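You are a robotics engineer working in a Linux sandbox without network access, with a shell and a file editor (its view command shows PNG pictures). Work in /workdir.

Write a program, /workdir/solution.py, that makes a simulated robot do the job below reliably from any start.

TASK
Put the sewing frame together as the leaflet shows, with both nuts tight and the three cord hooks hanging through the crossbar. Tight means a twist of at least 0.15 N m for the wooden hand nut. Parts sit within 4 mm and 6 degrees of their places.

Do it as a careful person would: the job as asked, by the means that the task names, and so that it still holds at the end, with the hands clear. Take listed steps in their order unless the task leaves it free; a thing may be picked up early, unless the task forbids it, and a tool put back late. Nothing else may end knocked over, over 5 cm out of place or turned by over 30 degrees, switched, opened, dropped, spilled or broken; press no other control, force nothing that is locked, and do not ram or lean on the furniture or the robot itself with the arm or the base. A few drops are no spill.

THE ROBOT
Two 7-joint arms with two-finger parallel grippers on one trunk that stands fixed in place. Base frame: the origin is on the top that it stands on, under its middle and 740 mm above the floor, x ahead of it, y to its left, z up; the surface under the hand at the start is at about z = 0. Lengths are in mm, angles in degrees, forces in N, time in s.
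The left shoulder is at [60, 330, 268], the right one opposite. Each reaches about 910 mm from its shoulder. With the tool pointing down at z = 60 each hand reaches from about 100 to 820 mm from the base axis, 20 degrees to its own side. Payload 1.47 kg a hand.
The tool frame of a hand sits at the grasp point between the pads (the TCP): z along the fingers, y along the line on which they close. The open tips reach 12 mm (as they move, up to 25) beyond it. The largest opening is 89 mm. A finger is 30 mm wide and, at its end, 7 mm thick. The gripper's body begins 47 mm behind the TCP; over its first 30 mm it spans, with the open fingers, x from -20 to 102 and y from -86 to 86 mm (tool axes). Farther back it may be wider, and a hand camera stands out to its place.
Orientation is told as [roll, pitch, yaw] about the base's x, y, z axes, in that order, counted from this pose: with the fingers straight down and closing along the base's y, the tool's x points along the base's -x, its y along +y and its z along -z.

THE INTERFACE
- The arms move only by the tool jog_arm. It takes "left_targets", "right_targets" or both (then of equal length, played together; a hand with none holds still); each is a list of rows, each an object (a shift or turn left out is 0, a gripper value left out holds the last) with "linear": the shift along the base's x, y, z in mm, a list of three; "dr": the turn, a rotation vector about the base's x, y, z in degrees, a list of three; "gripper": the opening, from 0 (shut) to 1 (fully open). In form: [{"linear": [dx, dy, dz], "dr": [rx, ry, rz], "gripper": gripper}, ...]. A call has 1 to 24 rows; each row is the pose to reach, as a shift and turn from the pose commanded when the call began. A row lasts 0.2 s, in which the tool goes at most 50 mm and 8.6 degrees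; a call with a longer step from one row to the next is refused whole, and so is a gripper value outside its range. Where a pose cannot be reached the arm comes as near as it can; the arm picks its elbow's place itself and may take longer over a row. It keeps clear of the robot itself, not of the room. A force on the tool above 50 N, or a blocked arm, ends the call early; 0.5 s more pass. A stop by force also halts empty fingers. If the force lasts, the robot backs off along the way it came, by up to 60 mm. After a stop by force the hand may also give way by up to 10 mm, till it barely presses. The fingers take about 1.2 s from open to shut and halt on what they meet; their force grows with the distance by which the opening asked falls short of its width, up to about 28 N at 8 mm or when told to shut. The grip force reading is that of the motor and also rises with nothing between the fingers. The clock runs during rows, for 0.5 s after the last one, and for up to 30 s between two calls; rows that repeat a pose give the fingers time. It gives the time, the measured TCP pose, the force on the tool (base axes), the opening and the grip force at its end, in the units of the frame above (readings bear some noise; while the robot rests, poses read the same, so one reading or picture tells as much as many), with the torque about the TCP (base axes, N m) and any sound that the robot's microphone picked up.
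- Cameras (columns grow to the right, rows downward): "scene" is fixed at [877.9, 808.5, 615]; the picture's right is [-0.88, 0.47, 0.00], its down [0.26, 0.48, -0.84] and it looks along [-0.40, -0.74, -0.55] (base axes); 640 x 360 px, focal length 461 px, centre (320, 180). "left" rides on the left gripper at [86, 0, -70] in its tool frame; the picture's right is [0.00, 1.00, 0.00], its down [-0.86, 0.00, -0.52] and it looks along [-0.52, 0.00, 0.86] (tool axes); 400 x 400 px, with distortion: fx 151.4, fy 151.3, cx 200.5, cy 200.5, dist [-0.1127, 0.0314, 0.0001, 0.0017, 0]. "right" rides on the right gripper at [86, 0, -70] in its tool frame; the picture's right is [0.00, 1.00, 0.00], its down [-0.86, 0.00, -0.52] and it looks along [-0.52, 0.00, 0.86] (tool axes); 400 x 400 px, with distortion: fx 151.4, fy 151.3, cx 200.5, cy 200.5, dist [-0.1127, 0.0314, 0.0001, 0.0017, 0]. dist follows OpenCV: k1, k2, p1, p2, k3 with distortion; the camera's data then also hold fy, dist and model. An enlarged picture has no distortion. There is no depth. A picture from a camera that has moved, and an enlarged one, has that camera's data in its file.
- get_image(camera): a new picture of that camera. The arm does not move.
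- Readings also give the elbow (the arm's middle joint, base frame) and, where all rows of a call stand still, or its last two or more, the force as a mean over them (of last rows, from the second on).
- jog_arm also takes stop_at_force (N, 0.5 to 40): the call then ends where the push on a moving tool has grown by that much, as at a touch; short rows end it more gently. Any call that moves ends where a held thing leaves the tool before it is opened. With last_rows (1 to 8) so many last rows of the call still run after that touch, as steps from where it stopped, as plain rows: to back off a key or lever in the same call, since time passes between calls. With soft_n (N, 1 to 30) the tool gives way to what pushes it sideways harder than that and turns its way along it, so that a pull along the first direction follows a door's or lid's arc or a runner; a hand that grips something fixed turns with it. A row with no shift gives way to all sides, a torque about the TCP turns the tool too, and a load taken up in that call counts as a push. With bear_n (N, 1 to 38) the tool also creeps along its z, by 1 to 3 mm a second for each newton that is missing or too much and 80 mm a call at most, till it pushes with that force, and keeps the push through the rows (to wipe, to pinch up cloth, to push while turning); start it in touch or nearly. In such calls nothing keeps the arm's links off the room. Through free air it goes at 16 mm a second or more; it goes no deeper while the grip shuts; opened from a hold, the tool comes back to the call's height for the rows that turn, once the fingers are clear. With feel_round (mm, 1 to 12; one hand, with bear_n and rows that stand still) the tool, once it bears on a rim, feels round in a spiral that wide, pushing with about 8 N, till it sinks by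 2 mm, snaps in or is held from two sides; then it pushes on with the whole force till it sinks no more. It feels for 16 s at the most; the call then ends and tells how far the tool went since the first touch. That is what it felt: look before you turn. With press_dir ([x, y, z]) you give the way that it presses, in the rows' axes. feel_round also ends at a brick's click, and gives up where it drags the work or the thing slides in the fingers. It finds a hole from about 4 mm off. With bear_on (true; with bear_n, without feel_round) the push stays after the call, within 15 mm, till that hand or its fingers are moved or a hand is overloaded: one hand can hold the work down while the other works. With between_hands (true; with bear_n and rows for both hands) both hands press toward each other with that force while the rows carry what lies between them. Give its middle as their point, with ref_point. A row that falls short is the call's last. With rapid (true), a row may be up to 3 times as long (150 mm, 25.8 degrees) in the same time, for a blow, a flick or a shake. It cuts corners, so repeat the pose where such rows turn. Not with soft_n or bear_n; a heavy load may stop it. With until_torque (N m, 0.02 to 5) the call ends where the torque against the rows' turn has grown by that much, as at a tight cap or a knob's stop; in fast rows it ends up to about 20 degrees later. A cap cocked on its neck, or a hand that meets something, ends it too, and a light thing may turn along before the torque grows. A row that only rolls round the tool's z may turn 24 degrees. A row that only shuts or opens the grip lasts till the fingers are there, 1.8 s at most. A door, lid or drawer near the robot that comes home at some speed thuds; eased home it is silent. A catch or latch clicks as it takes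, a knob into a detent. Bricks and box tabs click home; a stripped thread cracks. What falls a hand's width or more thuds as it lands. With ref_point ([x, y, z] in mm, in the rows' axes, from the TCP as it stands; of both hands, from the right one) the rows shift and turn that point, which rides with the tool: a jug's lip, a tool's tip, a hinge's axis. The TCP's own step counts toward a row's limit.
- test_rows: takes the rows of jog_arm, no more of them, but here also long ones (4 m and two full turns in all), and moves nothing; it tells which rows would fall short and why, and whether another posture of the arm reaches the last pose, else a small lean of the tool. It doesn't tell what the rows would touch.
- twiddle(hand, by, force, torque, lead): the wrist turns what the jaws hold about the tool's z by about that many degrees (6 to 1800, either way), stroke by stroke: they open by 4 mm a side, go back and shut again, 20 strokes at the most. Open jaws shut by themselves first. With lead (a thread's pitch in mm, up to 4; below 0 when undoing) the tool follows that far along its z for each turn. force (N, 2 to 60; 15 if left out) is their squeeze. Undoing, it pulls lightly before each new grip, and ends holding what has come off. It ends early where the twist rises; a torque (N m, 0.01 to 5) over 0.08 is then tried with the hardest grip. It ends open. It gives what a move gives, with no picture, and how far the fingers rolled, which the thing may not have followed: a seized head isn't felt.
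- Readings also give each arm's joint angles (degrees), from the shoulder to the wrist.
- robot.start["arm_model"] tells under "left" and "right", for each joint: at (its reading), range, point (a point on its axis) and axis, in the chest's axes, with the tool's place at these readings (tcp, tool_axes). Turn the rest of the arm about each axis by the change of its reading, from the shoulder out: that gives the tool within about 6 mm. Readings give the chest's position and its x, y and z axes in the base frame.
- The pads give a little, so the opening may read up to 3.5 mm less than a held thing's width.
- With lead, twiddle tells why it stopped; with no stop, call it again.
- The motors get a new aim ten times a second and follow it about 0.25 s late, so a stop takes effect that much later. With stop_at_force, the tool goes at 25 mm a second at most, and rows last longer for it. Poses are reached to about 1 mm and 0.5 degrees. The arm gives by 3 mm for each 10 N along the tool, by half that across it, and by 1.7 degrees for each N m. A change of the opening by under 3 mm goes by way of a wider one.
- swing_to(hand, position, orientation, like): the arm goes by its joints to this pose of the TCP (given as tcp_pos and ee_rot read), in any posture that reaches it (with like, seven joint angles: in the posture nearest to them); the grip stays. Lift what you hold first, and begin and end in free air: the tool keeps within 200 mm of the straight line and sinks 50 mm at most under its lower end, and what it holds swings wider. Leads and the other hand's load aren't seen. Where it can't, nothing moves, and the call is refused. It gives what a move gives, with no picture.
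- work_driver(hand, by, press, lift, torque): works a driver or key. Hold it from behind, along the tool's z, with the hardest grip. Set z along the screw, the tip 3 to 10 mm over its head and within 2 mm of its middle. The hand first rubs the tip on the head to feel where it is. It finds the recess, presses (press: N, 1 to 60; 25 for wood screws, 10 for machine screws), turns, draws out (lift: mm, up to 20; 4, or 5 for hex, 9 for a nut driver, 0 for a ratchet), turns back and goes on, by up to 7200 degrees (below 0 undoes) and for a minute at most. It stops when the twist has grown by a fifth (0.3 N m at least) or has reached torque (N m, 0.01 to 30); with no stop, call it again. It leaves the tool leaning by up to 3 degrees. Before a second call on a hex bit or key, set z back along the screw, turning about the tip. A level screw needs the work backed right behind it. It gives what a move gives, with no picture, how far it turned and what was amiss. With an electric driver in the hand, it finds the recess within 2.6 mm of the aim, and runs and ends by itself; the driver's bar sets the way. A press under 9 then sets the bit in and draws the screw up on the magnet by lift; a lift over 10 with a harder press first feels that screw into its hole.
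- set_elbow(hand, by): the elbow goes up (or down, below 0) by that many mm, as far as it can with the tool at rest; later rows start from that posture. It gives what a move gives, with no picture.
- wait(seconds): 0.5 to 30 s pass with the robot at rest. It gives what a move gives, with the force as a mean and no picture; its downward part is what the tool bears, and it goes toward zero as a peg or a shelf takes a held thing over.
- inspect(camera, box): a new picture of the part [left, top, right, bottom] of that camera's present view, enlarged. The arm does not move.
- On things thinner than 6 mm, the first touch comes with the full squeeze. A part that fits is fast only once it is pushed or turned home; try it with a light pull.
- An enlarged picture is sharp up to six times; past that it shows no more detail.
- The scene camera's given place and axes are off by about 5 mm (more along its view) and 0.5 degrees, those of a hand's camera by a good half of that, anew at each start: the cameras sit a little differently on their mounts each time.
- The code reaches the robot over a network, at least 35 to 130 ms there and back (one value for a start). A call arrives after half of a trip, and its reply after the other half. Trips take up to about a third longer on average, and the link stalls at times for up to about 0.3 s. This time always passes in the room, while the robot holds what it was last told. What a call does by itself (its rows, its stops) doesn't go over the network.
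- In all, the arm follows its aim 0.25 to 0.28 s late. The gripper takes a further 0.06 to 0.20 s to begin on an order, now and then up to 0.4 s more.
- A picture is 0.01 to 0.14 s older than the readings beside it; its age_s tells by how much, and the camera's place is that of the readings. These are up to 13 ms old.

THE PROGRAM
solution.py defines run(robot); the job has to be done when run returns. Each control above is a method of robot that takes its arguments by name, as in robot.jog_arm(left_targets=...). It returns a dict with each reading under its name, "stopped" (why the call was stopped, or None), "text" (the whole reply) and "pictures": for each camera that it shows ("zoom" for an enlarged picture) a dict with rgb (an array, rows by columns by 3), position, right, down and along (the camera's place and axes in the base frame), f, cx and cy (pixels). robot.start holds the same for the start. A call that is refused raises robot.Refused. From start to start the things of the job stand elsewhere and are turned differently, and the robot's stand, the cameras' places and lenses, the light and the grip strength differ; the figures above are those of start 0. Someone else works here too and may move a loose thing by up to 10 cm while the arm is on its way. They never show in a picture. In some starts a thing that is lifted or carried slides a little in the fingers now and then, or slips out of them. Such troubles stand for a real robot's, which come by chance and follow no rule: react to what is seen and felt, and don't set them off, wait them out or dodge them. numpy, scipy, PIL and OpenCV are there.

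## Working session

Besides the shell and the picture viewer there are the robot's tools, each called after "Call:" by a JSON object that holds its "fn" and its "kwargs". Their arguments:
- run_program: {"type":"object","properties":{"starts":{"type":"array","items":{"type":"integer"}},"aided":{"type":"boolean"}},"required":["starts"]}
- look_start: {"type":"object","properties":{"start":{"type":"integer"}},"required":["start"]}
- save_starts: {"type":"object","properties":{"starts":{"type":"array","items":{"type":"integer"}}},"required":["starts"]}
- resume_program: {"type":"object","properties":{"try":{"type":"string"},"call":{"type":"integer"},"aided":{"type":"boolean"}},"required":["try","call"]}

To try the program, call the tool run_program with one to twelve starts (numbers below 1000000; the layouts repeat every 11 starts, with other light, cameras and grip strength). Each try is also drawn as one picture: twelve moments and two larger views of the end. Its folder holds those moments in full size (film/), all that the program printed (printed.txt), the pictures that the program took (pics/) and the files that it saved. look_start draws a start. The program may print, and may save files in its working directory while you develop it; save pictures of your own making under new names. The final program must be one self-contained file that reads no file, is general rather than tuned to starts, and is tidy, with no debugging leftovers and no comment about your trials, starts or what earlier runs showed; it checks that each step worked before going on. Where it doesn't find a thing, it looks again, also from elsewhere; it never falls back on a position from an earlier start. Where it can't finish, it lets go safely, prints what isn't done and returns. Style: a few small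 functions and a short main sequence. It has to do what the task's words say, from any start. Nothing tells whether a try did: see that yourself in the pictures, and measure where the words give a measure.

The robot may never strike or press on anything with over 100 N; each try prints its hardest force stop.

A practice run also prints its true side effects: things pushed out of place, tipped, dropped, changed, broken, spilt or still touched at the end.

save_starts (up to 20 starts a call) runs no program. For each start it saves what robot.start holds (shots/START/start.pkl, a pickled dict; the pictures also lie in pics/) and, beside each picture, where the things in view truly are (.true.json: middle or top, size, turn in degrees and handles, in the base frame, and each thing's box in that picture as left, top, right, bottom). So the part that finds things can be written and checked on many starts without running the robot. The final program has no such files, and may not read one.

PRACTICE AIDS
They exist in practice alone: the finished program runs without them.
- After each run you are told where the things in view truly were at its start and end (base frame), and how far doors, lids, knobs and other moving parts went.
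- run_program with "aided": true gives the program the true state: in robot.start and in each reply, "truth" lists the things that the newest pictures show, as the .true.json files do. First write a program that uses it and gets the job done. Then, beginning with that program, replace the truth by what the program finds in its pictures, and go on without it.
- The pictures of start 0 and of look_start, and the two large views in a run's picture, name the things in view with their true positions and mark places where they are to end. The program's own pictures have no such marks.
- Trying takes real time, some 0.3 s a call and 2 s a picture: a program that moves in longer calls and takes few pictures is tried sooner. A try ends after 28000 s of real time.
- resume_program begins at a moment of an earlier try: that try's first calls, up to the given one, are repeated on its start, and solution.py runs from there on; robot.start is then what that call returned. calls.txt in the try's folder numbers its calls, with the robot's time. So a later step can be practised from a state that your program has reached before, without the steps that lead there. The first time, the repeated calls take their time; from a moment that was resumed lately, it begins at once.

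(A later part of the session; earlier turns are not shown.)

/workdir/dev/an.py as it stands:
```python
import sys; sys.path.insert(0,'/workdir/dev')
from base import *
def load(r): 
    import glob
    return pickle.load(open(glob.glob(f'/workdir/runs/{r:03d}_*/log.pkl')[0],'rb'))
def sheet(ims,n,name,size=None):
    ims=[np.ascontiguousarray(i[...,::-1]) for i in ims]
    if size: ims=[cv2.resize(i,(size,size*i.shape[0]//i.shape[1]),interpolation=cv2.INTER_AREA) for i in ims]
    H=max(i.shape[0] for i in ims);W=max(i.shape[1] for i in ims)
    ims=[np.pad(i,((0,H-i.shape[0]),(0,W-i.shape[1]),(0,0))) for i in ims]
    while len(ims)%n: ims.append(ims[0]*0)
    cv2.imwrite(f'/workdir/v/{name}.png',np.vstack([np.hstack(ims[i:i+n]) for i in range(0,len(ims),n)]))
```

```bash
cd /workdir/dev; cat p3_job.py
```

```text
# ---------------------------------------------------------------- the bench

@dataclass(eq=False)
class Part:
    kind: Kind
    pose: np.ndarray
    seated: bool = False
    lost: bool = False
    home: np.ndarray = None     # where it may be set down again, once it has been picked up
    fetches: int = 0            # how often a hand has set out for it

    def corners(self):
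        return box(self.kind.size)

    def filling(self):
        size = np.array(self.kind.size)
        ticks = [np.linspace(low, low + 1, int(length / 15) + 2) for low, length in zip((-0.5, -0.5, 0), size)]
        return np.array(list(product(*ticks))) * size

    def squared(self):
        """The pose that it takes between upright fingers, which roll a tilted strip or bar level."""
        middle, roll = pose(UP * self.kind.size[2] / 2), np.degrees(np.arctan2(self.pose[2, 0], self.pose[2, 2]))
        return self.pose @ middle @ pose(pitch=roll * (self.kind.period == 180)) @ inv(middle)

    def heights(self, points, margin):
        """The height of its top under each point, or 0."""
        corners = placed(self.pose, self.corners())
        flat = pose(self.pose[:3, 3], yaw_of(self.pose))
        outline, local = placed(inv(flat), corners)[:, :2], placed(inv(flat), points)[..., :2]
        over = np.all((local > outline.min(axis=0) - margin) & (local < outline.max(axis=0) + margin), axis=-1)
        return over * corners[:, 2].max()


COUNTS = {BED: 1, BAR: 1, RACK: 1, STAND: 1, STRIP: 1, COLLAR: 2, NUT: 2}


def detect(view, kind, z, centre, half, guesses=()):
    """Scores and poses of what looks like a kind of part near a point, the surest first."""
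    cell = 2.5 if kind is BED else 1.5 if half > 60 else 1.0
    around = rim(rectangle(kind.size[0] + 24, kind.size[1] + 24), BOARD_TOP - z, gap=10)[:, :3]
    turns = np.linspace(-1, 1, 7) * 300 / norm(kind.size[:2]) if kind.period else [0]
    nearby = [pose((x, y, 0), turn) for x, y, turn in product((-cell, 0, cell), (-cell, 0, cell), turns)]
    swept = [T for score, T in sweep(view, kind, z, centre, half, cell) if score > kind.least]
    found = []
    for T in [T for T in [*guesses, *swept] if has_tint(view, kind, T)][:8]:
        T = best_of([view], kind.edges, T @ np.array(nearby), 0.8)
        T = refine([view], kind.edges, T, (5, 5, 0, 0, 0, 5 if kind.period else 0), (1.5, 0.7, 0.4))
        red, green, _ = view.sample(view.project(placed(T, around))).T
        unseen = 1 - view.shows(placed(T, kind.top[:, :3])).mean()
        if agreement([view], kind.edges, T) > 0.55:
            found.append((match([view], kind.edges, [T], 0.4)[0] + 0.2 * np.mean(green > red) - 0.25 * unseen, T))
    return sorted(found, key=lambda f: -f[0])


class Bench:
    """The two hands and what is known of the things before them."""

    def __init__(self, robot):
        self.hands = [Hand(robot, side) for side in ("left", "right")]
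        self.parts, self.active = [], None

    def of(self, kind, seated=None):
        return [p for p in self.parts if kind in (p.kind, p.kind.stands) and seated in (None, p.seated)]

    def other(self, hand):
        return self.hands[hand is self.hands[0]]

    @property
    def bed(self):
        return self.of(BED)[0]

    def lift_needed(self, hand, T, margin, opening=None, ignoring=None):
        """How far a hand at pose T would have to rise to stand above everything near it."""
        points = placed(T, hand.outline(opening))
        tops = [p.heights(points, margin) for p in self.parts if p not in (hand.part, ignoring) and not p.lost]
        return (np.max([*tops, np.zeros(len(points))], axis=0) - points[:, 2]).max()

    def travel(self, hand, goal, opening=None):
        """Take a hand to a pose, over everything on the way."""
        self.use(hand)
        start = hand.aim
        step = step_to(start, goal)
        step[5] += 360 * round((180 + wrapped(yaw_of(goal) - 180) - hand.yaw() - step[5]) / 360)
        count = int(max(norm(step[:2]) / 25, abs(step[5]) / 7)) + 1
        way = [nudged(start, step * i / count) for i in range(count)] + [goal]
        if count > 1:
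            gap = 35 if hand.part else 15
            floor = 50 + gap - min(placed(T, hand.outline())[:, 2].min() - T[2, 3] for T in (start, goal))
            z = np.array([max(T[2, 3] + max(self.lift_needed(hand, T, 20, FULL_OPENING) + gap, 0), floor) for T in way])
            apart = abs(np.subtract.outer(range(count + 1), range(count + 1)))
            way = [raised(T, top - T[2, 3]) for T, top in zip(way, (z - 20 * np.maximum(apart - 1, 0)).max(axis=1))]
        hand.go(*way, goal, pace=35, opening=opening)

    def hover(self, hand, goal):
        """Take a hand to a pose to look from: higher if it must stay clear, nearer if the arm is too short."""
        x, y, z = goal[:3, 3]
        for point in np.linspace((max(x, 350), y, z), (420, 330 * hand.sign, z), 30):
            T = pose(point - goal[:3, 3]) @ goal
            T = raised(T, max(self.lift_needed(hand, T, 15, FULL_OPENING) + 12, 0))
            if hand.reach(T[:3, 3]) < ARM_SPAN - 10:
                break
        self.travel(hand, T)

    def use(self, hand):
        """Only one hand at a time is over the work."""
        if self.active is not hand:
            self.park()
            self.active = hand

    def park(self):
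        hand = self.active
        if hand:
            self.travel(hand, tool_pose((390, 400 * hand.sign, 340), 180))
            hand.swing(hand.pose()[:3, 3])
            self.active = None

    def get_ready(self):
        for hand in self.hands:
            hand.rise(360)
        for hand in sorted(self.hands, key=lambda h: -h.sign * h.aim[1, 3]):
            hand.swing((420, 330 * hand.sign, 360))

    def is_vacant(self, part, T):
        """Whether a part could stand at pose T, on the open bench and without being inside another."""
        spine = placed(T, [(0, y * part.kind.size[1], 0) for y in (-0.3, 0, 0.3)])
        others = [p for p in self.parts if p is not part and not p.lost and p.kind.holds is not part.kind
                  and all(hand.part is not p for hand in self.hands)]
        free = part.seated or part.kind is BED or all((p.heights(spine, 5) < spine[:, 2] + 10).all() for p in others)
        return free and (T[0, 3] > NEAREST or not part.kind.stands)

    def survey(self):
        """Find every part, looking from further places while some are missing."""
        for x, y, z in [(420, 330, 360), (470, 190, 340), (400, 230, 330), (500, 400, 300)]:
            views = []
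            for hand in self.hands:
                hand.go(tool_pose((x, y * hand.sign, z), 180))
                for centre in [(450, hand.sign * 110, 20), (450, hand.sign * 370, 20)]:
                    view = hand.look(placed(pose(centre), box((340, 400, 0))), 0)
                    views.append((hand, view, centre))
            for kind in COUNTS:
                self.enlist(kind, views)
            missing = [kind.name for kind, count in COUNTS.items() if len(self.of(kind)) < count]
            if not missing:
                return
        raise Trouble("not found: " + ", ".join(missing))

    def enlist(self, kind, views):
        """Enter the parts of a kind that the views show and that enlarged pictures bear out."""
        count = COUNTS[kind]
        if len(self.of(kind)) == count:
            return
        found = [(*f, hand) for hand, view, centre in views for f in detect(view, kind, kind.rest, centre, 250)]
        for _, T, hand in sorted(found, key=lambda f: -f[0])[:2 * count + 4]:
            part = Part(kind, T)
            if len(self.of(kind)) < count and self.is_vacant(part, T) and self.sight(hand, part, 20):
                base = pose(part.pose[:3, 3], wrapped(yaw_of(part.pose), 180))
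                contents = [Part(kind.holds, base @ pose((0, y, kind.holds.rest - kind.rest))) for y in kind.holes]
                if sum(self.sight(hand, content, 10) for content in contents) >= len(contents) / 2:
                    self.parts += [part, *contents]

    def look(self, hand, part, points, margin):
        """An enlarged picture of points on a part, with what is known to stand in the way."""
        view = hand.look(points, margin)
        for holder in self.hands:
            if holder.part:
                holder.part.pose = holder.pose() @ holder.grasp
        view.solids = [solid for each in self.hands for solid in each.solids()]
        view.solids += [(p.pose, core) for p in self.parts if p is not part and not p.lost for core in p.kind.solid]
        view.own = part.kind.solid if part.kind.hidden and not part.lost else []
        for other in self.parts:
            if part.lost and not other.lost and max(part.kind.size) > 100:
                view.blot(other.kind.edges, other.pose)
        return view

    def sight(self, hand, part, within):
        """Look for a part near where it was; tells whether it was seen, and notes its pose."""
        kind, T = part.kind, part.pose
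        view = self.look(hand, part, placed(T, part.corners()), within + 5)
        found = [F for score, F in detect(view, kind, T[2, 3], T[:3, 3], within + norm(kind.size[:2]) / 2 + 8, [T])
                 if score > kind.sure and norm(F[:2, 3] - T[:2, 3]) < 1.5 * within and self.is_vacant(part, F)]
        if not found:
            return False
        F = found[0] @ pose(yaw=kind.period * round(wrapped(yaw_of(T) - yaw_of(found[0])) / kind.period)
                            if kind.period else yaw_of(T) - yaw_of(found[0]))
        self.note(part, F)
        return True

    def note(self, part, T):
        """Enter a part's new pose; what is built on the bed goes along with it."""
        for other in self.parts:
            if part.kind is BED and other.seated:
                other.pose = T @ inv(part.pose) @ other.pose
        part.pose, part.lost = T, False

    def locate(self, hand, part, yaw=180.0, height=70.0):
        """Measure a part's pose from above it, searching for it if it is not where it was."""
        for _ in range(3):
            if not part.lost:
                self.hover(hand, tool_pose(placed(part.pose, UP * (part.kind.size[2] + height)), yaw))
                if self.sight(hand, part, 15):
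                    return
            self.search(hand, part)
        raise Trouble(f"the {part.kind.name} cannot be made out")

    def guesses(self, view, part, centre, half):
        """How a lost part may stand or lie on the table, the board or the bed, the likeliest first."""
        standing, found = part.kind.stands or part.kind, []
        for kind in [standing, *[kind for kind in LYING if kind.stands is standing]]:
            for z in [kind.rest] if kind is BED else {kind.rest, 0, BOARD_TOP, BOARD_TOP + BED_TOP}:
                found += [(score, Part(kind, T)) for score, T in detect(view, kind, z, centre, half)
                          if self.is_vacant(Part(kind, T), T) and (z < BED_TOP or self.bed.heights(T[:3, 3], 40))]
        return [guess for _, guess in sorted(found, key=lambda f: -f[0])]

    def search(self, hand, part):
        """Find a part that was moved or dropped, looking from further places if need be."""
        last, part.lost = part.pose[:2, 3], True
        area = box((384, 384, 0) if part.kind is BED else (240, 240, 0))
        for aside in [(0, 0), (60, -70), (-30, 70), (0, -220), (0, 220)]:
            centre, tried = np.r_[last + aside, BOARD_TOP], []
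            self.hover(hand, tool_pose(centre + UP * 270, 180))
            view = self.look(hand, part, area + centre, 40)
            for guess in self.guesses(view, part, centre, 200):
                if len(tried) < 4 and all(norm(guess.pose[:2, 3] - spot) > 25 for spot in tried):
                    tried.append(guess.pose[:2, 3])
                    if self.pin_down(hand, part, guess):
                        return
        raise Trouble(f"the {part.kind.name} is nowhere to be seen")

    def pin_down(self, hand, part, guess):
        """Look at a guess closely from three sides; tells whether the lost part is there, and notes how it rests."""
        views, middle = [], placed(guess.pose, UP * guess.kind.size[2])
        for yaw in (110, 180, 250):
            self.hover(hand, tool_pose(middle + UP * 110, yaw))
            views.append(self.look(hand, part, placed(guess.pose, guess.corners()), 30))
        others = self.guesses(views[1], part, middle, max(guess.kind.size[:2]) / 2 + 30)
        fits = [fit for each in [guess, *others[:5]] for fit in self.fits(views, each.kind, each.pose)]
        if fits:
            _, part.kind, T = max(fits, key=lambda fit: fit[0])
            self.note(part, T)
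        return bool(fits)

    def fits(self, views, kind, guess):
        """Scores and poses near a guess that the views bear out; a level one is preferred."""
        level = refine(views, kind.edges, guess, (5, 5, 0, 0, 0, 5 if kind.period else 0))
        for bonus, T in [(1, level)] if kind is BED else [(0.04, level), (0, settle(views, kind, guess))]:
            score = match(views, kind.edges, [T], 0.4)[0] + bonus
            plausible = T[2, 2] > 0.7 and has_tint(views[0], kind, T) and self.is_vacant(Part(kind, T), T)
            if plausible and score > max(kind.sure, 0.4):
                yield score, kind, T

    def calibrate(self, hand):
        """Find the camera's error on its mount from views of the bed taken from three sides."""
        for _ in range(3):
            self.locate(hand, self.bed, height=170)
            views, row = [], placed(self.bed.pose, (ROW_X, 0, BED_TOP))
            for yaw, height in [(90, 150), (180, 80), (270, 150), (180, 260)]:
                self.hover(hand, tool_pose(row + UP * height, yaw))
                views.append(hand.look(placed(self.bed.pose, self.bed.corners())))
                hand.carriers.append(inv(hand.reading()) @ views[-1].told)
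            T = fit_mount(views, hand.mount, fit_mount(views, hand.mount, self.bed.pose))
            if min(agreement([view], BED.top, T) for view in views) > 0.8:
                self.bed.pose = T
                return
            hand.mount[:] = 0
        raise Trouble(f"the {hand.side} camera could not be calibrated")


def fit_mount(views, mount, bed):
    """Set `mount` so that all views agree on one pose of the bed, and give that pose."""
    def errors(values):
        mount[:] = values[:6]
        T = nudged(bed, np.r_[values[6:8], 0, 0, 0, values[8]])
        spin = views[0].told[2, :3] @ mount[3:]     # views from one spot cannot tell this from a turn of the bed
        doubts = np.r_[mount / [4, 4, 4, 0.5, 0.5, 0.5], 200 * spin]
        return np.concatenate([misses(view, T, t) for view, t in zip(views, traces)] + [doubts])

    shifts = [pose((x, y, 0)) @ bed for x, y in product(np.arange(-15, 16, 1.5), repeat=2)]
    starts = [refine([view], BED.top, best_of([view], BED.top, shifts), (9, 9, 9, 1, 1, 2)) for view in views]
    traces = [trace(view, BED.top, T, 0.6) for view, T in zip(views, starts)]
< truncated lines 282-418 >
... BED_TOP)), taker
        giver.let_go()
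    finally:
        for hand in (bench.other(bench.active), bench.active):
            hand.go(hand.aim @ back, tool_pose((420, 330 * hand.sign, 450), 180))


def fit_held(views, kind, tool, grasp, slides):
    """The pose of a held part. It may have slid along the fingers, tipped between the pads or swivelled."""
    edges, pads = np.vstack([kind.edges, *kind.hidden]), tool @ pose((0, 0, 18))
    held = inv(pads) @ tool @ grasp
    degree = np.degrees(1 / norm(placed(held, box(kind.size)), axis=1).max())       # moves the far end by 1 mm
    leans = product(np.arange(-12, 12.1, 0.75), (-1.5, 0, 1.5)) if kind.hidden else [(0, 0)]
    poses = [pads @ pose(pitch=a * degree, roll=b * degree) @ pose((x, 0, z)) @ held
             for (a, b), x, z in product(leans, (-1.5, 0, 1.5), slides)]
    fits = []
    for T in (tool @ grasp, best_of(views, edges, poses, 0.7)):
        slid = abs((inv(tool) @ T)[2, 3] - grasp[2, 3]) > 1.5
        spread = (1, 0.5, float(slid), 0.15, 1.7 * degree if kind.hidden else 0.3, 0.3 if kind.period else 0)
        T = refine(views, edges, T, spread, (1.2, 0.7, 0.4), tool)
        fits.append((match(views, edges, [T], 0.4)[0] - 0.05 * slid, T))
    return max(fits, key=lambda fit: fit[0])[1]


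def swivelled(views, kind, tool, T):
    """Pose T, turned about the part's axis if its tenon or its bent wire plainly shows a turn."""
    edges = np.vstack([kind.edges, *kind.hidden])
    fits = [refine(views, edges, T @ pose(yaw=turn), (1, 0.5, 0, 0.3, 1, 3), (1.0, 0.5, 0.4), tool)
            for turn in range(-42, 46, 6)]
    return max([T, *fits], key=lambda F: match(views, edges[edges[:, 2] < 17], [F], 0.25)[0] - 0.1 * (F is not T))


def measure_grasp(bench, hand, slides):
    """See how the held part sits in the fingers."""
    part, T = hand.part, hand.pose() @ hand.grasp
    views = [bench.look(hand, part, placed(T, points), 18) for points in part.kind.details or [part.corners()]]
    part.pose = fit_held(views, part.kind, hand.pose(), hand.grasp, slides)
    if part.kind.hidden:
        part.pose = swivelled(views, part.kind, hand.pose(), part.pose)
    before, hand.grasp = hand.grasp, inv(hand.pose()) @ part.pose
    if part.kind is HOOK:       # the head's distance shows poorly, but it is known not to shift across the pads
        gripped, seen = [placed(grasp, UP * (HOOK_DROP + HOOK_LENGTH) / 2) for grasp in (before, hand.grasp)]
        ray = seen - hand.carrier()[:3, 3]
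        hand.grasp = pose(ray * (gripped - seen)[0] / ray[0]) @ hand.grasp


# ---------------------------------------------------------------- putting in place

@dataclass
class Place:
    kind: Kind
    y: float                # along the bed's row of holes
    z: float                # of the part's underside, over the bed's underside
    depth: float            # how far the part goes down once it has entered
    part: Part = None       # what has been put there ...
    seat: np.ndarray = None     # ... and the pose at which it is to sit
    done: bool = False


POST_FOOT = BED_TOP - TENON
COLLAR_SEAT = POST_FOOT + SHOULDER
BAR_SEAT = COLLAR_SEAT + COLLAR_HEIGHT
NUT_SEAT = BAR_SEAT + BAR_HEIGHT
POST_TOP = POST_FOOT + POST_LENGTH
THREAD = 9.5            # a nut meets the thread this far above its seat
SNUG_TORQUE = 0.32      # N m: twice what the leaflet asks, yet less than would turn the bed


def leaflet_steps():
    pair = (POST_Y, -POST_Y)
    return [Place(STRIP, 0, BED_TOP - GROOVE_DEPTH, GROOVE_DEPTH),
            *[Place(POST, y, POST_FOOT, TENON) for y in pair],
            *[Place(COLLAR, y, COLLAR_SEAT, POST_TOP - COLLAR_SEAT) for y in pair],
            Place(BAR, 0, BAR_SEAT, POST_TOP - BAR_SEAT),
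            *[Place(NUT, y, NUT_SEAT, POST_TOP - NUT_SEAT) for y in pair[::-1]],
            *[Place(HOOK, y, NUT_SEAT - HOOK_DROP, HOOK_DROP) for y in (-SLOT_Y, 0, SLOT_Y)]]


def planned(bench, place):
    return bench.bed.pose @ pose((ROW_X, place.y, place.z))


def held_at(hand, T):
    """The hand's pose that has the held part at pose T, or at a turn of it that is as good."""
    kind = hand.part.kind
    period = {POST: 90, HOOK: 360, COLLAR: 30}.get(kind, kind.period)
    poses = [T @ pose(yaw=turn) @ inv(hand.grasp) for turn in np.arange(0, 360, period)]
    return min(poses, key=lambda P: abs(wrapped(yaw_of(P) - 180)) + 0.2 * abs(wrapped(yaw_of(P) - yaw_of(hand.aim))))


def height_over(hand, goal):
    """How far the highest corner of the held part's underside is above its goal."""
    return placed(hand.pose() @ hand.grasp, hand.part.corners()[::2])[:, 2].max() - goal[2, 3]


def hold_over(bench, hand, spot):
    """Hold the part at a point of the bed's frame, and see from there, or else from higher up, where the bed is."""
    bench.hover(hand, held_at(hand, bench.bed.pose @ pose(spot)))
    if not bench.sight(hand, bench.bed, 8):
        bench.locate(hand, bench.bed, 180, 200)
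        bench.hover(hand, held_at(hand, bench.bed.pose @ pose(spot)))


def feel_slide(bench, hand, place):
    """Touch the bed with the held part, to feel how far it has slid along the fingers."""
    spot = np.array([-15, 0.8 * place.y, BED_TOP])
    hold_over(bench, hand, spot + UP * 40)
    if not hand.press(-UP * 70, 4, 4):
        raise Trouble("the bed cannot be felt")
    slide = height_over(hand, bench.bed.pose @ pose(spot)) - 0.2
    if abs(slide) > 1.5:
        hand.grasp = pose(UP * slide) @ hand.grasp
    hand.press(UP * 20, 15, 4)


def post_tip(bench, hand, y):
    """Where the tip of a seated upright is; it leans a little in its hole."""
    upright = bench.bed.pose @ pose((ROW_X, y, POST_FOOT))
    post = min(bench.of(POST), key=lambda p: norm(p.pose[:3, 3] - upright[:3, 3]))
    view = bench.look(hand, post, placed(upright, [UP * SHOULDER, UP * POST_LENGTH]), 16)
    leans = [upright @ pose(pitch=a, roll=b) for a, b in product(np.linspace(-1.2, 1.2, 13), repeat=2)]
    T = refine([view], POST_TIP, best_of([view], POST_TIP, leans, 0.4), (0, 0, 0, 1, 1, 0), (0.8, 0.5, 0.4))
    return placed(T if agreement([view], POST_TIP, T) > 0.5 else upright, UP * POST_LENGTH)


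def measure_place(bench, hand, place):
    """Bring the held part near its place, long parts over the plain board, and measure both afresh."""
    kind, bar, felt = place.kind, bench.of(BAR)[0], place.kind in (STRIP, POST)
    if felt:
        feel_slide(bench, hand, place)
    x, z = {STRIP: (62, 25), POST: (66, 20), BAR: (60, 25), HOOK: (62, 30)}.get(kind, (0, 45))
    hold_over(bench, hand, (ROW_X + x, place.y, place.z + place.depth + z))
    measure_grasp(bench, hand, [0] if felt else np.arange(-8, 10.1))
    goal = planned(bench, place)
    if kind in (COLLAR, NUT):
        goal[:2, 3] = post_tip(bench, hand, place.y)[:2]
    if kind is HOOK and bench.sight(hand, bar, 8):      # the crossbar has a little play on the uprights
        slot = placed(bar.pose, (0, place.y * np.sign(bar.pose[:3, 1] @ goal[:3, 1]), 0))
        goal = pose((*slot[:2], goal[2, 3]), yaw_of(goal) + wrapped(yaw_of(bar.pose) - yaw_of(goal), 180))
    return goal


def sink(hand, goal, depth):
    """Press the held part down, harder once it has entered; tells whether it came to rest on its goal."""
    if hand.press(-UP * 9, 4, 1.2) and height_over(hand, goal) > depth - 1.5:
        return False
    for force in (5, 8, 11):
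        if not hand.press(-UP * (height_over(hand, goal) + 12), force, 2.5):
            return False
        if height_over(hand, goal) < 1.5:
            break
    return height_over(hand, goal) < (2 if hand.part.kind is STRIP else 4)


def insert(bench, hand, goal, depth):
    """Lower the held part, which enters `depth` above its goal, aiming a little aside after each miss."""
    bench.travel(hand, held_at(hand, raised(goal, depth + 16)))
    hand.steer(hand.grasp[:3, 3], goal[:3, 3] + UP * (depth + 16), 1.0)
    if hand.press(-UP * 12, 5, 3):
        return False
    for aside in [(0, 0), (0, 0), *polygon(1.3, 6)[[3, 0, 2, 5, 4, 1]], *polygon(2.25, 12)[1::2]]:
        hand.steer(hand.grasp[:3, 3], goal[:3, 3] + (*aside, depth + 4), 0.5)
        if sink(hand, goal, depth):
            return True
        hand.press(UP * (depth + 4 - height_over(hand, goal)), 15, 4)
    return False


def fetch(bench, place):
    """Pick up a part for a place: a dropped one before any other, unless it keeps giving trouble."""
    goal = planned(bench, place)
    part = min(bench.of(place.kind, seated=False),
               key=lambda p: (p.fetches > 3, p.home is None, norm(p.pose[:2, 3] - goal[:2, 3])))
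    part.fetches += 1
    if part.lost:
        bench.search(choose_hand(bench, part, goal), part)
    pick(bench, choose_hand(bench, part, goal), part)


def put(bench, place):
    """Fetch a part for a place, unless one is in hand, and put it there."""
    if not bench.active.part:
        fetch(bench, place)
    if bench.active.part.kind.stands:
        hand_over(bench, bench.active)
    hand, part = bench.active, bench.active.part
    place.seat, short = measure_place(bench, hand, place), THREAD * (place.kind is NUT)
    try:
        if not insert(bench, hand, raised(place.seat, short), place.depth - short):
            raise Trouble(f"the {place.kind.name} does not go into its place")
        hand.let_go()
    finally:
        if not hand.part:       # a part that slips out here may well fall into its place
            place.part, part.pose, part.seated, part.lost = part, raised(place.seat, short), True, False


def put_back(bench, hand):
    """Set the held part down again."""
    part, sunk = hand.part, GRIPS[hand.part.kind].sunk
    if not (sunk and insert(bench, hand, part.home, sunk)):
        bench.travel(hand, held_at(hand, raised(part.home, sunk + 25)))
        hand.press(-UP * 90, 5)
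    hand.let_go()
    part.pose = part.home
    hand.shift(UP * 55)


def turn_back(hand, point, yaw):
    """With open fingers, stand upright at a point over the nut and turn by whole flats to near this yaw."""
    hand.aim, now = hand.pose(), hand.yaw()
    hand.go(*[tool_pose(point, turn) for turn in np.linspace(now, yaw + wrapped(now - yaw, 60), 4)])


def snug(hand):
    """Turn the nut on slowly, so that the loose bed stays put; tells whether the twist came up."""
    hand.set_fingers(0)
    rows = [{"dr": [0, 0, -0.75 * (i + 1)]} for i in range(24)]
    tight = False
    for _ in range(2):
        growth = max(SNUG_TORQUE - hand["torque"][2], 0.05)
        tight = tight or "torque" in str(hand.call("jog_arm", **{f"{hand.side}_targets": rows}, until_torque=growth))
    hand.let_go()
    return tight


def tighten(hand, place):
    """Run the nut down its thread, half a turn at a time, until it drags; then twist it; tells if it is tight."""
    height = place.part.pose[2, 3] - place.seat[2, 3]
    for stroke in range(24):
        point = placed(place.seat, UP * (GRIPS[NUT].height + max(height - stroke * PITCH / 2, 0)))
        turn_back(hand, point, 255)
        if hand.call("twiddle", hand=hand.side, by=180, lead=PITCH, torque=0.05):
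            turn_back(hand, point, 200)
            if snug(hand):
                turn_back(hand, point, 180)
                return True
    return False


def seen_at(bench, hand, place):
    """The pose of a part that was put in its place, where it may have stuck on the way; None if it is gone."""
    kind, seat = place.kind, place.seat
    views = [bench.look(hand, place.part, placed(seat, place.part.corners()), 20)]
    turns = np.arange(0, 60, 4) if kind is NUT else [0]
    slopes = np.degrees([-2, 0, 2]) / kind.size[1] if kind in (STRIP, BAR) else [0]     # with one end right down
    fits = []
    for doubt, heights in [(0, [0]), (0.1, np.arange(3, place.depth + 3))]:
        T = best_of(views, kind.edges, [seat @ pose(UP * z, turn, roll=slope * z)
                                        for z, turn, slope in product(heights, turns, slopes)])
        T = refine(views, kind.edges, T, (2, 2, 0.3, 1, 1, 3 if kind.period else 0))
        fits.append((match(views, kind.edges, [T], 0.4)[0] - doubt, T))
    score, T = max(fits, key=lambda fit: fit[0])
    return T if score > (0.66 if kind is STRIP else 0.37) else None      # the empty groove looks much like the strip


def is_home(bench, hand, place):
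    """Whether a part sits right down in its place, seen from other sides if need be. Only a nut may stand higher."""
    part = place.part
    hand.rise(place.seat[2, 3] + GRIPS[place.kind].height + 55)
    for yaw in (180, 215, 145) if part.kind in (STRIP, BAR) else (None, 215, 145):      # a slope shows from the side
        if yaw:
            bench.hover(hand, tool_pose(placed(place.seat, (30, 0, part.kind.size[2] + 70)), yaw))
        T = seen_at(bench, hand, place)
        if T is not None and T[2, 3] - place.seat[2, 3] < 2.5:
            part.pose = place.seat
            return True
    part.pose, part.lost = (place.seat, True) if T is None else (T, False)
    if part.lost or part.kind is not NUT:
        part.seated, place.part = False, None
        raise Trouble(f"the {part.kind.name} does not sit in its place")
    return False


def assemble(bench, place):
    """One step of the leaflet, from where an earlier attempt has left it."""
    if not place.part:
        put(bench, place)
    elif place.kind is NUT:
        is_home(bench, bench.active, place)
        on_part, opening = ranked_grips(bench, bench.active, place.part)[0]
        bench.travel(bench.active, place.part.pose @ on_part, opening)
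    tight = place.kind is not NUT or tighten(bench.active, place)
    place.done = is_home(bench, bench.active, place) and tight
    if not place.done:
        raise Trouble("the hand nut does not draw tight")


def carry_out(bench, place):
    """Do a step, trying again after a mishap, and every other time with a fresh grip where that is safe."""
    for attempt in range(7):
        hand = bench.active
        try:
            if attempt:
                hand.rise(min(hand.aim[2, 3] + 30, 300))
            if hand.part and attempt % 2 == 0 and not GRIPS[hand.part.kind].sunk:
                put_back(bench, hand)
            return assemble(bench, place)
        except Trouble as trouble:
            print(f"Trying again: {trouble}.")
    raise Trouble(f"the {place.kind.name} could not be put in its place")


def withdraw(bench):
    """Set down whatever is still held and take the hand off the work."""
    with suppress(Trouble):
        if bench.active and bench.active.part:
            put_back(bench, bench.active)
    with suppress(Trouble):
        bench.park()


def run(robot):
    bench, places = Bench(robot), leaflet_steps()
    try:
        bench.get_ready()
        bench.survey()
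        for hand in bench.hands[::-1]:
            bench.calibrate(hand)
        for place in places:
            carry_out(bench, place)
    except Trouble as trouble:
        print(f"Giving up: {trouble}. Not done:", ", ".join(place.kind.name for place in places if not place.done))
    withdraw(bench)
```

```bash
cd /workdir/dev; sed -n 278,422p p3_job.py
```

```text
    shifts = [pose((x, y, 0)) @ bed for x, y in product(np.arange(-15, 16, 1.5), repeat=2)]
    starts = [refine([view], BED.top, best_of([view], BED.top, shifts), (9, 9, 9, 1, 1, 2)) for view in views]
    traces = [trace(view, BED.top, T, 0.6) for view, T in zip(views, starts)]
    values = optimize.least_squares(errors, np.r_[mount, 0, 0, 0], loss="soft_l1", f_scale=0.3).x
    errors(values)
    return nudged(bed, np.r_[values[6:8], 0, 0, 0, values[8]])


# ---------------------------------------------------------------- picking up

@dataclass
class Grip:
    height: float           # of the tool's origin over the part's underside
    width: float
    turns: tuple            # of the hand against the part
    shifts: tuple = (0,)    # along the part, where its middle is crowded
    sunk: float = 0.0       # how deep the part sits in its holder
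    lean: float = 0.0

    def pose(self, shift, turn):
        """The hand's pose in the part's frame."""
        return pose((0, shift, 0), roll=self.lean) @ tool_pose(UP * self.height, turn)


GRIPS = {STRIP: Grip(36, 12, (90, 270), (0, -25, 25, -48, 48)),
         POST: Grip(190, 12, (195, 165, 225, 135, 15), sunk=TENON),
         COLLAR: Grip(26.5, 36, (180, 150, 210, 120, 240, 90, 270)),
         BAR: Grip(25, 26, (90, 270), (0, -25, 25)),
         NUT: Grip(28, 34, (0, 60, 120, 180, 240, 300)),
         HOOK: Grip(76, 20, (101, 259), sunk=HOOK_DROP),
         LYING_STRIP: Grip(27, 22, (90, 270), (-60, 60)),
         LYING_BAR: Grip(34, 14, (90, 270), (-45, 45)),
         LYING_POST: Grip(27, 19, (90, 270), (-10, -35, 10)),
         **{kind: Grip(28, 4.5, (90, 270), (1.7,), lean=9) for kind in LYING_HOOKS}}
MEETING = (450, 0, 380)     # where one hand passes a part to the other


def choose_hand(bench, part, goal):
    """The hand nearer to a part, unless only the other can also reach its place."""
    def strain(hand):
        placer = bench.other(hand) if part.kind.stands else hand
        here, there = hand.reach(placed(part.pose, UP * (part.kind.size[2] + 70))), placer.reach((*goal[:2, 3], 300))
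        return 20 * max(here - ARM_SPAN, there - ARM_SPAN, 0) + here + placer.reach(goal[:3, 3]) / 2
    return min(bench.hands, key=strain)


def ranked_grips(bench, hand, part):
    """Poses of the hand against a part and openings to come down with, those with the most room first."""
    grip, base = GRIPS[part.kind], part.squared()

    def cost(choice):
        on_part, opening = choice
        T = base @ on_part
        crowding = sum(bench.lift_needed(hand, T, margin, opening, part) > 0 for margin in (1, 3, 6, 10, 16))
        twist = abs(wrapped(yaw_of(T) - 180 - 5 * hand.sign))
        return 100 * crowding + twist + 10 * max(twist - 125, 0) + 3 * abs(on_part[1, 3]) - 15 * opening
    choices = [(grip.pose(shift, turn), grip.width + spare)
               for shift, turn, spare in product(grip.shifts, grip.turns, (18, 10))]
    choices = [(P, opening) for P, opening in choices if bench.lift_needed(hand, base @ P, 2, opening, part) < 25]
    if not choices:
        raise Trouble(f"there is no room to grip the {part.kind.name}")
    return sorted(choices, key=cost)


def close_on(hand, part, T, width):
    """Feel the way to pose T and shut the fingers on a part of this width; tells whether it is held."""
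    opening = hand["width"]
    if hand.press(T[:3, 3] - hand.pose()[:3, 3], 6, 4):
        return False
    hand.steer((0, 0, 0), T[:3, 3], 0.6)
    hand.set_fingers(0)
    if abs(hand["width"] - width) > 3.5:
        hand.set_fingers(opening)
        return False
    hand.part, hand.hold_width = part, hand["width"]
    hand.grasp = inv(hand.pose()) @ part.pose
    hand.grasp[1, 3] = (inv(T) @ part.pose)[1, 3]
    return True


def pick(bench, hand, part):
    """Grip a part from above, with another grip if the first one fails."""
    failures = 0
    for _ in range(5):
        bench.locate(hand, part, 180 if part.lost else yaw_of(part.pose @ ranked_grips(bench, hand, part)[0][0]))
        choices = ranked_grips(bench, hand, part)[:4]
        on_part, opening = choices[failures % len(choices)]
        before, T = part.pose, part.squared() @ on_part
        over = placed(before, part.corners())[:, 2].max() + TIP - T[2, 3]
        bench.travel(hand, raised(T, max(over, bench.lift_needed(hand, T, 3, opening, part)) + 4), opening)
        if bench.sight(hand, part, 10) and norm(step_to(before, part.pose)) < 4:
            part.pose = part.squared()
            if close_on(hand, part, part.pose @ on_part, GRIPS[part.kind].width):
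                part.home = part.pose
                return draw_out(hand)
            failures += 1
            hand.shift(UP * 50)
    part.lost = True
    raise Trouble(f"the {part.kind.name} could not be gripped")


def draw_out(hand):
    """Lift the held part out of its stand or rack, easing it free where it catches."""
    start, sunk = hand.aim, GRIPS[hand.part.kind].sunk
    for aside in [(0, 0), (0, 0), (1, 0), (-1, 0), (0, 2), (0, -2)]:
        if not sunk or not hand.press(start[:3, 3] + (*aside, sunk + 7) - hand.aim[:3, 3], 8, 3):
            return
        hand.press(np.r_[start[:2, 3] - hand.aim[:2, 3], -3], 8)
    hand.press(start[:3, 3] - hand.aim[:3, 3], 8)
    hand.let_go()
    raise Trouble("the part is caught in its holder")


def plan_meeting(giver, taker):
    """The giver's yaw, the standing frame of its lying part in that part's own, and the taker's grip on it."""
    kind, plans = giver.part.kind, []
    grip = GRIPS[kind.stands]
    for yaw, spin, shift, turn in product((90, 180, 270), range(0, 360, kind.period), grip.shifts[:3], grip.turns):
        frame, on_part = pose(yaw=spin) @ kind.frame, grip.pose(shift, turn)
        off = step_to(taker.slanted(MEETING, 180), giver.slanted(MEETING, yaw) @ giver.grasp @ frame @ on_part)
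        plans.append((norm(off[3:]) - abs(off[0]) / 10, (yaw, frame, on_part)))
    return min(plans, key=lambda plan: plan[0])[1]


def hand_over(bench, giver):
    """Stand up a part that was picked up on its side: the other hand takes it, in the air, by its top."""
    part, taker = giver.part, bench.other(giver)
    yaw, frame, on_part = plan_meeting(giver, taker)
    width, back = GRIPS[part.kind.stands].width, pose(-UP * 70)
    bench.travel(giver, tool_pose(MEETING, yaw))
    giver.go(giver.slanted(MEETING, yaw))
    try:
        taker.go(giver.pose() @ giver.grasp @ frame @ on_part @ back, opening=max(30, width + 12))
        corners = placed(giver.pose() @ giver.grasp, part.corners())
        views = [bench.look(hand, part, corners, 20) for hand in (taker, giver)]
        part.pose = refine(views, part.kind.edges, part.pose, (2, 2, 2, 1.5, 1.5, 1.5)) @ frame
        taker.go(part.pose @ on_part @ back)
        if not close_on(taker, part, part.pose @ on_part, width):
            raise Trouble(f"the {part.kind.name} could not be taken over")
        part.kind, part.home, bench.active = part.kind.stands, bench.bed.pose @ pose((-45, 0, BED_TOP)), taker
        giver.let_go()
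    finally:
        for hand in (bench.other(bench.active), bench.active):
            hand.go(hand.aim @ back, tool_pose((420, 330 * hand.sign, 450), 180))
```

```bash
cd /workdir/dev; cat p9_log.py; cat p8_a.py; cat p8_i.py; cat t32.py; cat mk.sh; diff old30/sol.py sol.py
```

```text
# ======== development logging
import pickle, traceback, time as _time
_L = dict(views=[], fits=[], calls=[], notes=[])
_S = dict(t=0.0, n=0)
np.set_printoptions(precision=1, suppress=True, linewidth=220)
_out = open("trace.txt", "w")
def _p(*a):
    print(f"{_S['t']:6.1f} c{_S['n']} v{len(_L['views'])}", *a, file=_out, flush=True)
def _d(T):
    e = Rotation.from_matrix(T[:3, :3]).as_euler("xyz", degrees=True)
    return f"{T[:3, 3]} rpy{e}"
_DROPS = []
def _inject(robot, name, k):
    """_DROPS: [kind name, rows to go while held, (mode)]"""
    hand = _S['bench'].active if 'bench' in _S else None
    if not (name == 'jog_arm' and hand and hand.part and _DROPS and hand.part.kind.name == _DROPS[0][0] and not hand.part.kind.stands and hand.pose()[2, 2] < -.99): return None
    key = hand.side + '_targets'; rows = [dict(r) for r in k.get(key, [])]
    if not rows or 'linear' not in rows[0]: return None
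    mode = _DROPS[0][2]
    if mode == 'carry':
        far = [i for i, r in enumerate(rows) if norm(r.get('linear', [0, 0])[:2]) > 10]
        if 'stop_at_force' in k or not far or norm(rows[-1]['linear'][:2]) < 50: return None
        at = int(_S['rng'].integers(max(far[0] - 1, 0), len(rows) - 1))
    else:
        if mode == 'insert' and not _S.get('inserting'): return None
        at = _DROPS[0][1]; _DROPS[0][1] -= len(rows)
        if at >= len(rows): return None
    _DROPS.pop(0); opening = (hand['width'] + 12) / 89
    if 'stop_at_force' in k: robot.jog_arm(**{key: [{'gripper': opening}]})
    else:
        for r in rows[at:]: r['gripper'] = opening
        robot.jog_arm(**{key: rows[:at + 3]})
    r = robot.jog_arm(**{key: [{'gripper': 0.0}]}); r['stopped'] = 'INJECTED: left the tool'
    return r
class _Robot:
    def __init__(s, r): s._r = r; s.start = r.start; s.Refused = r.Refused
    def __getattr__(s, name):
        def f(**k):
            try: r = _inject(s._r, name, k) or getattr(s._r, name)(**k)
            except Exception as e:
                _p("REFUSED", name, str(e)[:300]); raise
            _S['n'] += 1; _S['t'] = r.get('time', _S['t']); _S['truth'] = _S['ltruth'] = r.get('truth')
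            if name not in ('inspect', 'get_image', 'test_rows'):
                h = k.get('hand') or ('left' if 'left_targets' in k else 'right')
                _L['calls'].append((name, k, {a: b for a, b in r.items() if a != 'pictures'}))
                extra = {a: b for a, b in r.items() if not a.startswith(('left', 'right', 'chest', 'stopped in')) and a not in ('text', 'time', 'pictures', 'stopped', 'truth')}
                if r.get('stopped') or set(extra) - {'fingers rolled', 'strokes'} or name not in ('jog_arm', 'swing_to', 'twiddle'):
                    _p('   .', name[:3], h[0], [b for a, b in k.items() if 'targets' not in a and a not in ('hand', 'like', 'orientation')], r[h + '_tcp_pos'], 'F', r[h + '_contact_force'], *(('T', r[h + '_torque'], 'w', r[h + '_width']) if name != 'jog_arm' else ()), '' if 'as much as was asked' in str(r.get('stopped')) else str(r.get('stopped'))[:200], extra or '')
            return r
        return f
def _wrap(owner, name, after=None, before=None):
    get = (lambda: globals()[name]) if owner is None else (lambda: getattr(owner, name))
    f = get()
    def g(*a, **k):
        if before: before(*a, **k)
        r = f(*a, **k)
        if after: after(r, *a, **k)
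        return r
    if owner is None: globals()[name] = g
    else: setattr(owner, name, g)
def _view(v, hand, *a, **k):
    _L['views'].append(dict(meta={a: b for a, b in v.picture.items() if a != 'rgb'}, jpg=cv2.imencode('.jpg', v.picture['rgb'][..., ::-1], [1, 97])[1], tool=v.told @ inv(hand.carrier()), truth=_S.get('truth'),
        held=(hand.part.kind.name, hand.grasp.copy()) if hand.part else None, side=hand.side, mount=v.mount.copy(), t=_S['t'], solids=v.solids))
_wrap(Hand, 'look', _view)
_wrap(Bench, '__init__', None, lambda b, r: _S.update(bench=b))
def _solids(v, *a): _L['views'][-1].update(solids=v.solids, own=v.own)
_wrap(Bench, 'look', _solids)
def _mark(*a, **k): _S['v0'] = len(_L['views'])
def _fit(tag, kind, T):
    _L['fits'].append((tag, kind, T.copy(), list(range(_S['v0'], len(_L['views'])))))
def _key(k): return f'L{LYING.index(k)}' if k.stands else k.name
def _truth(part, T):
    if part.kind.stands: return _truth(Part(part.kind.stands, T), T @ part.kind.frame)
    c = placed(T, UP * part.kind.size[2] / 2)
    t = [x for x in _S.get('truth') or [] if x['name'].endswith(part.kind.name)]
    if not t: return ''
    t = min(t, key=lambda x: norm(np.array(x['centre']) - c))
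    return f"TRUE-est {np.array(t['centre']) - c} yaw {t['yaw'] - 90} tilt {t.get('tilt')}"
def _sight(r, b, hand, part, within, *a):
    _p('sight' if r else 'MISS', hand.side[0], part.kind.name, within, part.pose[:3, 3], round(yaw_of(part.pose), 1)); _fit('sight' if r else 'MISS', _key(part.kind), part.pose)
_wrap(Bench, 'sight', _sight, _mark)
_wrap(Bench, 'calibrate', lambda r, b, h: _p('mount', h.side, h.mount.round(2).tolist(), _d(b.bed.pose)))
def _fh(r, views, kind, *a): _S['score'] = match(views, np.vstack([kind.edges, *kind.hidden]), [r], 0.4)[0]
_wrap(None, 'fit_held', _fh)
def _mg(r, b, h, *a, **k):
    d = step_to(_S['g0'], h.grasp)
    _p('grasp', h.part.kind.name, round(_S['score'], 2), 'moved', d, 'w', h['width'], 'yaw', round(yaw_of(h.part.pose), 1), _truth(h.part, h.part.pose)); _fit('grasp', h.part.kind.name, h.part.pose)
_wrap(None, 'measure_grasp', _mg, lambda b, h, *a, **k: (_mark(), _S.update(g0=h.grasp.copy())))
_wrap(None, 'feel_slide', lambda r, b, h, *a: _p('FELT' if abs(h.grasp[2, 3] - _S['g0'][2, 3]) > 0 else 'felt', round(h.grasp[2, 3] - _S['g0'][2, 3], 1)), lambda b, h, *a: _S.update(g0=h.grasp.copy()))
_wrap(None, 'sink', lambda r, h, g, *a: _p('lowered', r, round(height_over(h, g), 1), (h.pose() @ h.grasp)[:2, 3] - g[:2, 3], 'from', _S['from']), lambda h, g, *a: _S.update({'from': (h.pose() @ h.grasp)[:2, 3] - g[:2, 3]}))
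_wrap(None, 'post_tip', lambda r, b, h, y: (_p('tip', y, 'lean', r - placed(b.bed.pose, (ROW_X, y, POST_TOP))), _fit('tip', 'tip', pose(r - UP * POST_LENGTH))), _mark)
def _seen(r, b, h, pl):
    T = pl.seat if r is None else r
    _p('seat', pl.kind.name, None if r is None else round(r[2, 3] - pl.seat[2, 3], 1), step_to(pl.seat, T), _truth(pl.part, T)); _fit('seat', pl.kind.name, T)
_wrap(None, 'seen_at', _seen, _mark)
_wrap(None, 'assemble', None, lambda b, p: _p('====', p.kind.name, p.y))
_wrap(Bench, 'search', None, lambda b, h, p: _p('SEARCH', p.kind.name, _d(p.pose)))
_wrap(Bench, 'pin_down', lambda r, b, h, p, g: (_p('PIN', r, p.kind.name, 'L' * bool(g.kind.stands), _d(g.pose), '->', *(('L' * bool(p.kind.stands), _d(p.pose), _truth(p, p.pose)) if r else ())), _fit('pin', _key(p.kind if r else g.kind), p.pose if r else g.pose)), _mark)
def _co(r, h, p, T, w):
    if p.kind.stands or not r: _p('CLOSE', r, h.side, p.kind.name, 'w', h['width'], 'F', h['contact_force'], step_to(T, h.pose()))
def _co0(h, p, T, w):
    o = _S['bench'].other(h)
    if o.part is p:
        _S['truth'] = _S.get('ltruth'); G = o.pose() @ o.grasp
        F = min([G @ pose(yaw=k) @ p.kind.frame for k in range(0, 360, p.kind.period)], key=lambda F: norm(step_to(F, p.pose)))
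        _p('MEET', o.side, round(yaw_of(o.pose())), 'refined by', step_to(F, p.pose), _truth(Part(p.kind.stands, p.pose), p.pose)); _S['v0'] = len(_L['views']) - 2; _fit('meet', p.kind.name, p.pose)
_wrap(None, 'close_on', _co, _co0)
_wrap(None, 'insert', None, lambda *a: _S.update(inserting=True))
_wrap(None, 'measure_place', None, lambda *a: _S.update(inserting=False))
_wrap(None, 'fetch', None, lambda *a: _S.update(inserting=False))
_wrap(None, 'put_back', None, lambda b, h: _p('PUTBACK'))
_wrap(Trouble, '__init__', None, lambda s, *a: _p('TROUBLE', *a))
_run = run
def run(robot):
    t0 = _time.process_time(); _S['rng'] = np.random.default_rng(int(robot.start['pictures']['scene']['rgb'].sum()))
    try: _run(_Robot(robot))
    except Exception: _p(traceback.format_exc()); print(traceback.format_exc()[-100:])
    _p('end cpu', _time.process_time() - t0); print('end', _S['t'])
    pickle.dump(_L, open('log.pkl', 'wb'))

_steps = leaflet_steps
def leaflet_steps():
    _DROPS[:] = [['fence strip', 0, 'carry'], ['upright', 0, 'carry']]
    return _steps()[:3]

_co_ = carry_out
def carry_out(bench, place):
    rng = _S['rng']; _DROPS[:] = []
    if rng.random() < (0.25 if place.kind is HOOK else 0.6):
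        _DROPS[:] = [[place.kind.name, int(rng.choice([0, 1, 2, 3, 4, 5, 7, 10, 14])), 'insert']]
    for attempt in range(4):
        hand = bench.active
        try:
            if attempt: hand.rise(hand.aim[2, 3] + 30)
            return assemble(bench, place)
        except Trouble as trouble:
            if 'nowhere' in str(trouble) or 'no room' in str(trouble): break
    raise Trouble('LABFAIL')
from lv import *
import time
L=Log(30,72)
class R: start=None
b=Bench.__new__(Bench); b.hands=[]; bed=[T for t,k,T,vs in L.fits if k=='frame bed'][-1]; b.parts=[Part(BED,bed)]
for i in (68,73,78,87):
    v=L.view(i); part=Part(BAR,pose((533,27,243)),lost=True); t=time.time()
    g=b.guesses(v,part,np.array([533,27,12.]),200)
    print(i,round(time.time()-t,1),[('L'*bool(x.kind.stands),D(x.pose)) for x in g[:3]])
    views=[L.view(j) for j in (i+1,i+2,i+3)]
    others=b.guesses(views[1],part,placed(g[0].pose,UP*14),161)
    fits=[f for e in [g[0],*others[:5]] for f in b.fits(views,e.kind,e.pose)]
    print('   ',round(time.time()-t,1),[(round(s,2),'L'*bool(k.stands),D(T)) for s,k,T in sorted(fits,key=lambda f:-f[0])[:3]])
L.show([68,69,70,71],overlay=False,n=4)
cd /workdir/dev; cat p1_vision.py p2_hand.py p3_job.py > sol.py; cat sol.py p9_log.py > ../solution.py; python -m pyflakes sol.py 2>/dev/null || python -m py_compile ../solution.py
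231c231
< def laid(kind, size, period, frame, edges):
---
> def laid(kind, size, period, frame, edges, rest=BOARD_TOP):
237c237
<     side = Kind(kind.name, size, BOARD_TOP, period, top, kind.tint, placed(frame, kind.probes) * (0.5, 0.9, 1),
---
>     side = Kind(kind.name, size, rest, period, top, kind.tint, placed(frame, kind.probes) * (0.5, 0.9, 1),
243a244
> LYING_BAR = laid(BAR, (14, 262, 26), 180, pose((-7, 0, 13), pitch=90), [BAR.edges], BAR.rest)
249c250
< LYING = [LYING_STRIP, LYING_POST, *LYING_HOOKS]
---
> LYING = [LYING_STRIP, LYING_POST, *LYING_HOOKS, LYING_BAR]
418c419
<     rng, middle, rolls = np.random.default_rng(0), pose(UP * kind.size[2] / 2), kind.stands is None
---
>     rng, middle, rolls = np.random.default_rng(0), pose(UP * kind.size[2] / 2), kind.period < 360
657a659,663
>     def squared(self):
>         """The pose that it takes between upright fingers, which roll a tilted strip or bar level."""
>         middle, roll = pose(UP * self.kind.size[2] / 2), np.degrees(np.arctan2(self.pose[2, 0], self.pose[2, 2]))
>         return self.pose @ middle @ pose(pitch=roll * (self.kind.period == 180)) @ inv(middle)
> 
880c886,887
<             if score > max(kind.sure, 0.4) and has_tint(views[0], kind, T) and self.is_vacant(Part(kind, T), T):
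---
>             plausible = T[2, 2] > 0.7 and has_tint(views[0], kind, T) and self.is_vacant(Part(kind, T), T)
>             if plausible and score > max(kind.sure, 0.4):
939a947
>          LYING_BAR: Grip(34, 14, (90, 270), (-45, 45)),
956c964
<     grip = GRIPS[part.kind]
---
>     grip, base = GRIPS[part.kind], part.squared()
960c968
<         T = part.pose @ on_part
---
>         T = base @ on_part
966c974
<     choices = [(P, opening) for P, opening in choices if bench.lift_needed(hand, part.pose @ P, 2, opening, part) < 25]
---
>     choices = [(P, opening) for P, opening in choices if bench.lift_needed(hand, base @ P, 2, opening, part) < 25]
995c1003
<         before, T = part.pose, part.pose @ on_part
---
>         before, T = part.pose, part.squared() @ on_part
998a1007
>             part.pose = part.squared()
```

```bash
cd /workdir/dev; cat lv.py; ls /workdir; ls /workdir/tries 2>/dev/null | tail -5; cat tr.sh; cat ev.sh
```

```text
import sys,pickle,glob
sys.path.insert(0,'/workdir/dev')
from sol import *
from an import sheet
np.set_printoptions(precision=2,suppress=True,linewidth=200)
KINDS={k.name:k for k in [*COUNTS,POST,HOOK]}; KINDS.update({f'L{i}':k for i,k in enumerate(LYING)})
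class Log:
    def __init__(s,run,start):
        s.dir=f'/workdir/runs/{run:03d}_start{start}'; s.L=pickle.load(open(s.dir+'/log.pkl','rb')); s.fits=s.L['fits']; s.calls=s.L['calls']
    def view(s,i,mount=None):
        e=s.L['views'][i]; p=dict(e['meta']); p['rgb']=np.ascontiguousarray(cv2.imdecode(e['jpg'],1)[...,::-1])
        last=[x for x in s.L['views'] if x['side']==e['side']][-1]
        v=View(p,last['mount'].copy() if mount is None else mount); v.solids=e.get('solids',[]); v.tool=e['tool']; v.own=e.get('own',[]); v.truth=e.get('truth'); v.side=e['side']; v.index=i
        if 'held' in e: v.held=e['held']
        return v
    def show(s,idx,name='a',n=5,size=400,overlay=True):
        ims=[]
        for i in idx:
            v=s.view(i); im=v.picture['rgb'].copy(); tag=''
            for t,k,T,vs in s.fits:
                if i in vs and overlay:
                    tag=t+' '+k; v.own=KINDS[k].solid if k in('upright','cord hook') else []; im=draw(v,POST_TIP if k=='tip' else np.vstack([KINDS[k].edges,*(KINDS[k].hidden if t=='grasp' else [])]),T,im)
            cv2.putText(im,f'{i} {tag}',(3,14),0,.5,(255,0,0),1,cv2.LINE_AA); ims.append(im)
        sheet(ims,n,name,size)
def draw(v,edges,T,im=None):
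    im=v.picture['rgb'].copy() if im is None else im
    pts,f,a,seen=trace(v,edges,T,.4)
    for u,s in zip(v.project(placed(T,pts)),seen): cv2.circle(im,(int(u[0]*16),int(u[1]*16)),18,(0,0,255) if s else (255,0,255),-1,cv2.LINE_AA,4)
    return im
def D(T):
    e=Rotation.from_matrix(T[:3,:3]).as_euler('xyz',degrees=True); return f"{T[:3,3].round(1)} rpy{e.round(1)}"
def G(T): return D(T@np.diag([-1.,1,-1,1]))
if __name__=='__main__':
    a=sys.argv; Log(int(a[1]),int(a[2])).show([int(x) for x in a[3:]],n=min(5,len(a)-3))
__pycache__
dev
pics
runs
shots
solution.py
start0
v
#!/bin/sh
# tr.sh RUN START [width]
cut -c1-${3:-260} /workdir/runs/$(printf %03d $1)_start$2/trace.txt | sed 's/array//g; s/np.float64//g; s/  */ /g'
#!/bin/sh
# ev.sh RUN START : the events after drops
sh tr.sh $1 $2 400 | grep -E "INJ|held thing left|TROUBLE|PIN True|CLOSE|MEET|MISS|seat|PUTBACK|lowered False|Error|leant|blocked" | sed 's/ *INJECTED.*/ INJ/; s/ c[0-9]* v/ v/; s/TRUE-est/T-e/; s/F \[[^]]*\]//; s/the commanded pose.*//' | awk '/INJ|held thing/{on=1} /lowered False/{f++; next} on{if(f)print "   F x"f; f=0; if($0~/slipped out/)next; print} /seat .* -?0\.[0-9] /{if(on&&!($0~/None/))on=0}' | cut -c1-${3:-150} | head -${4:-40}
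```

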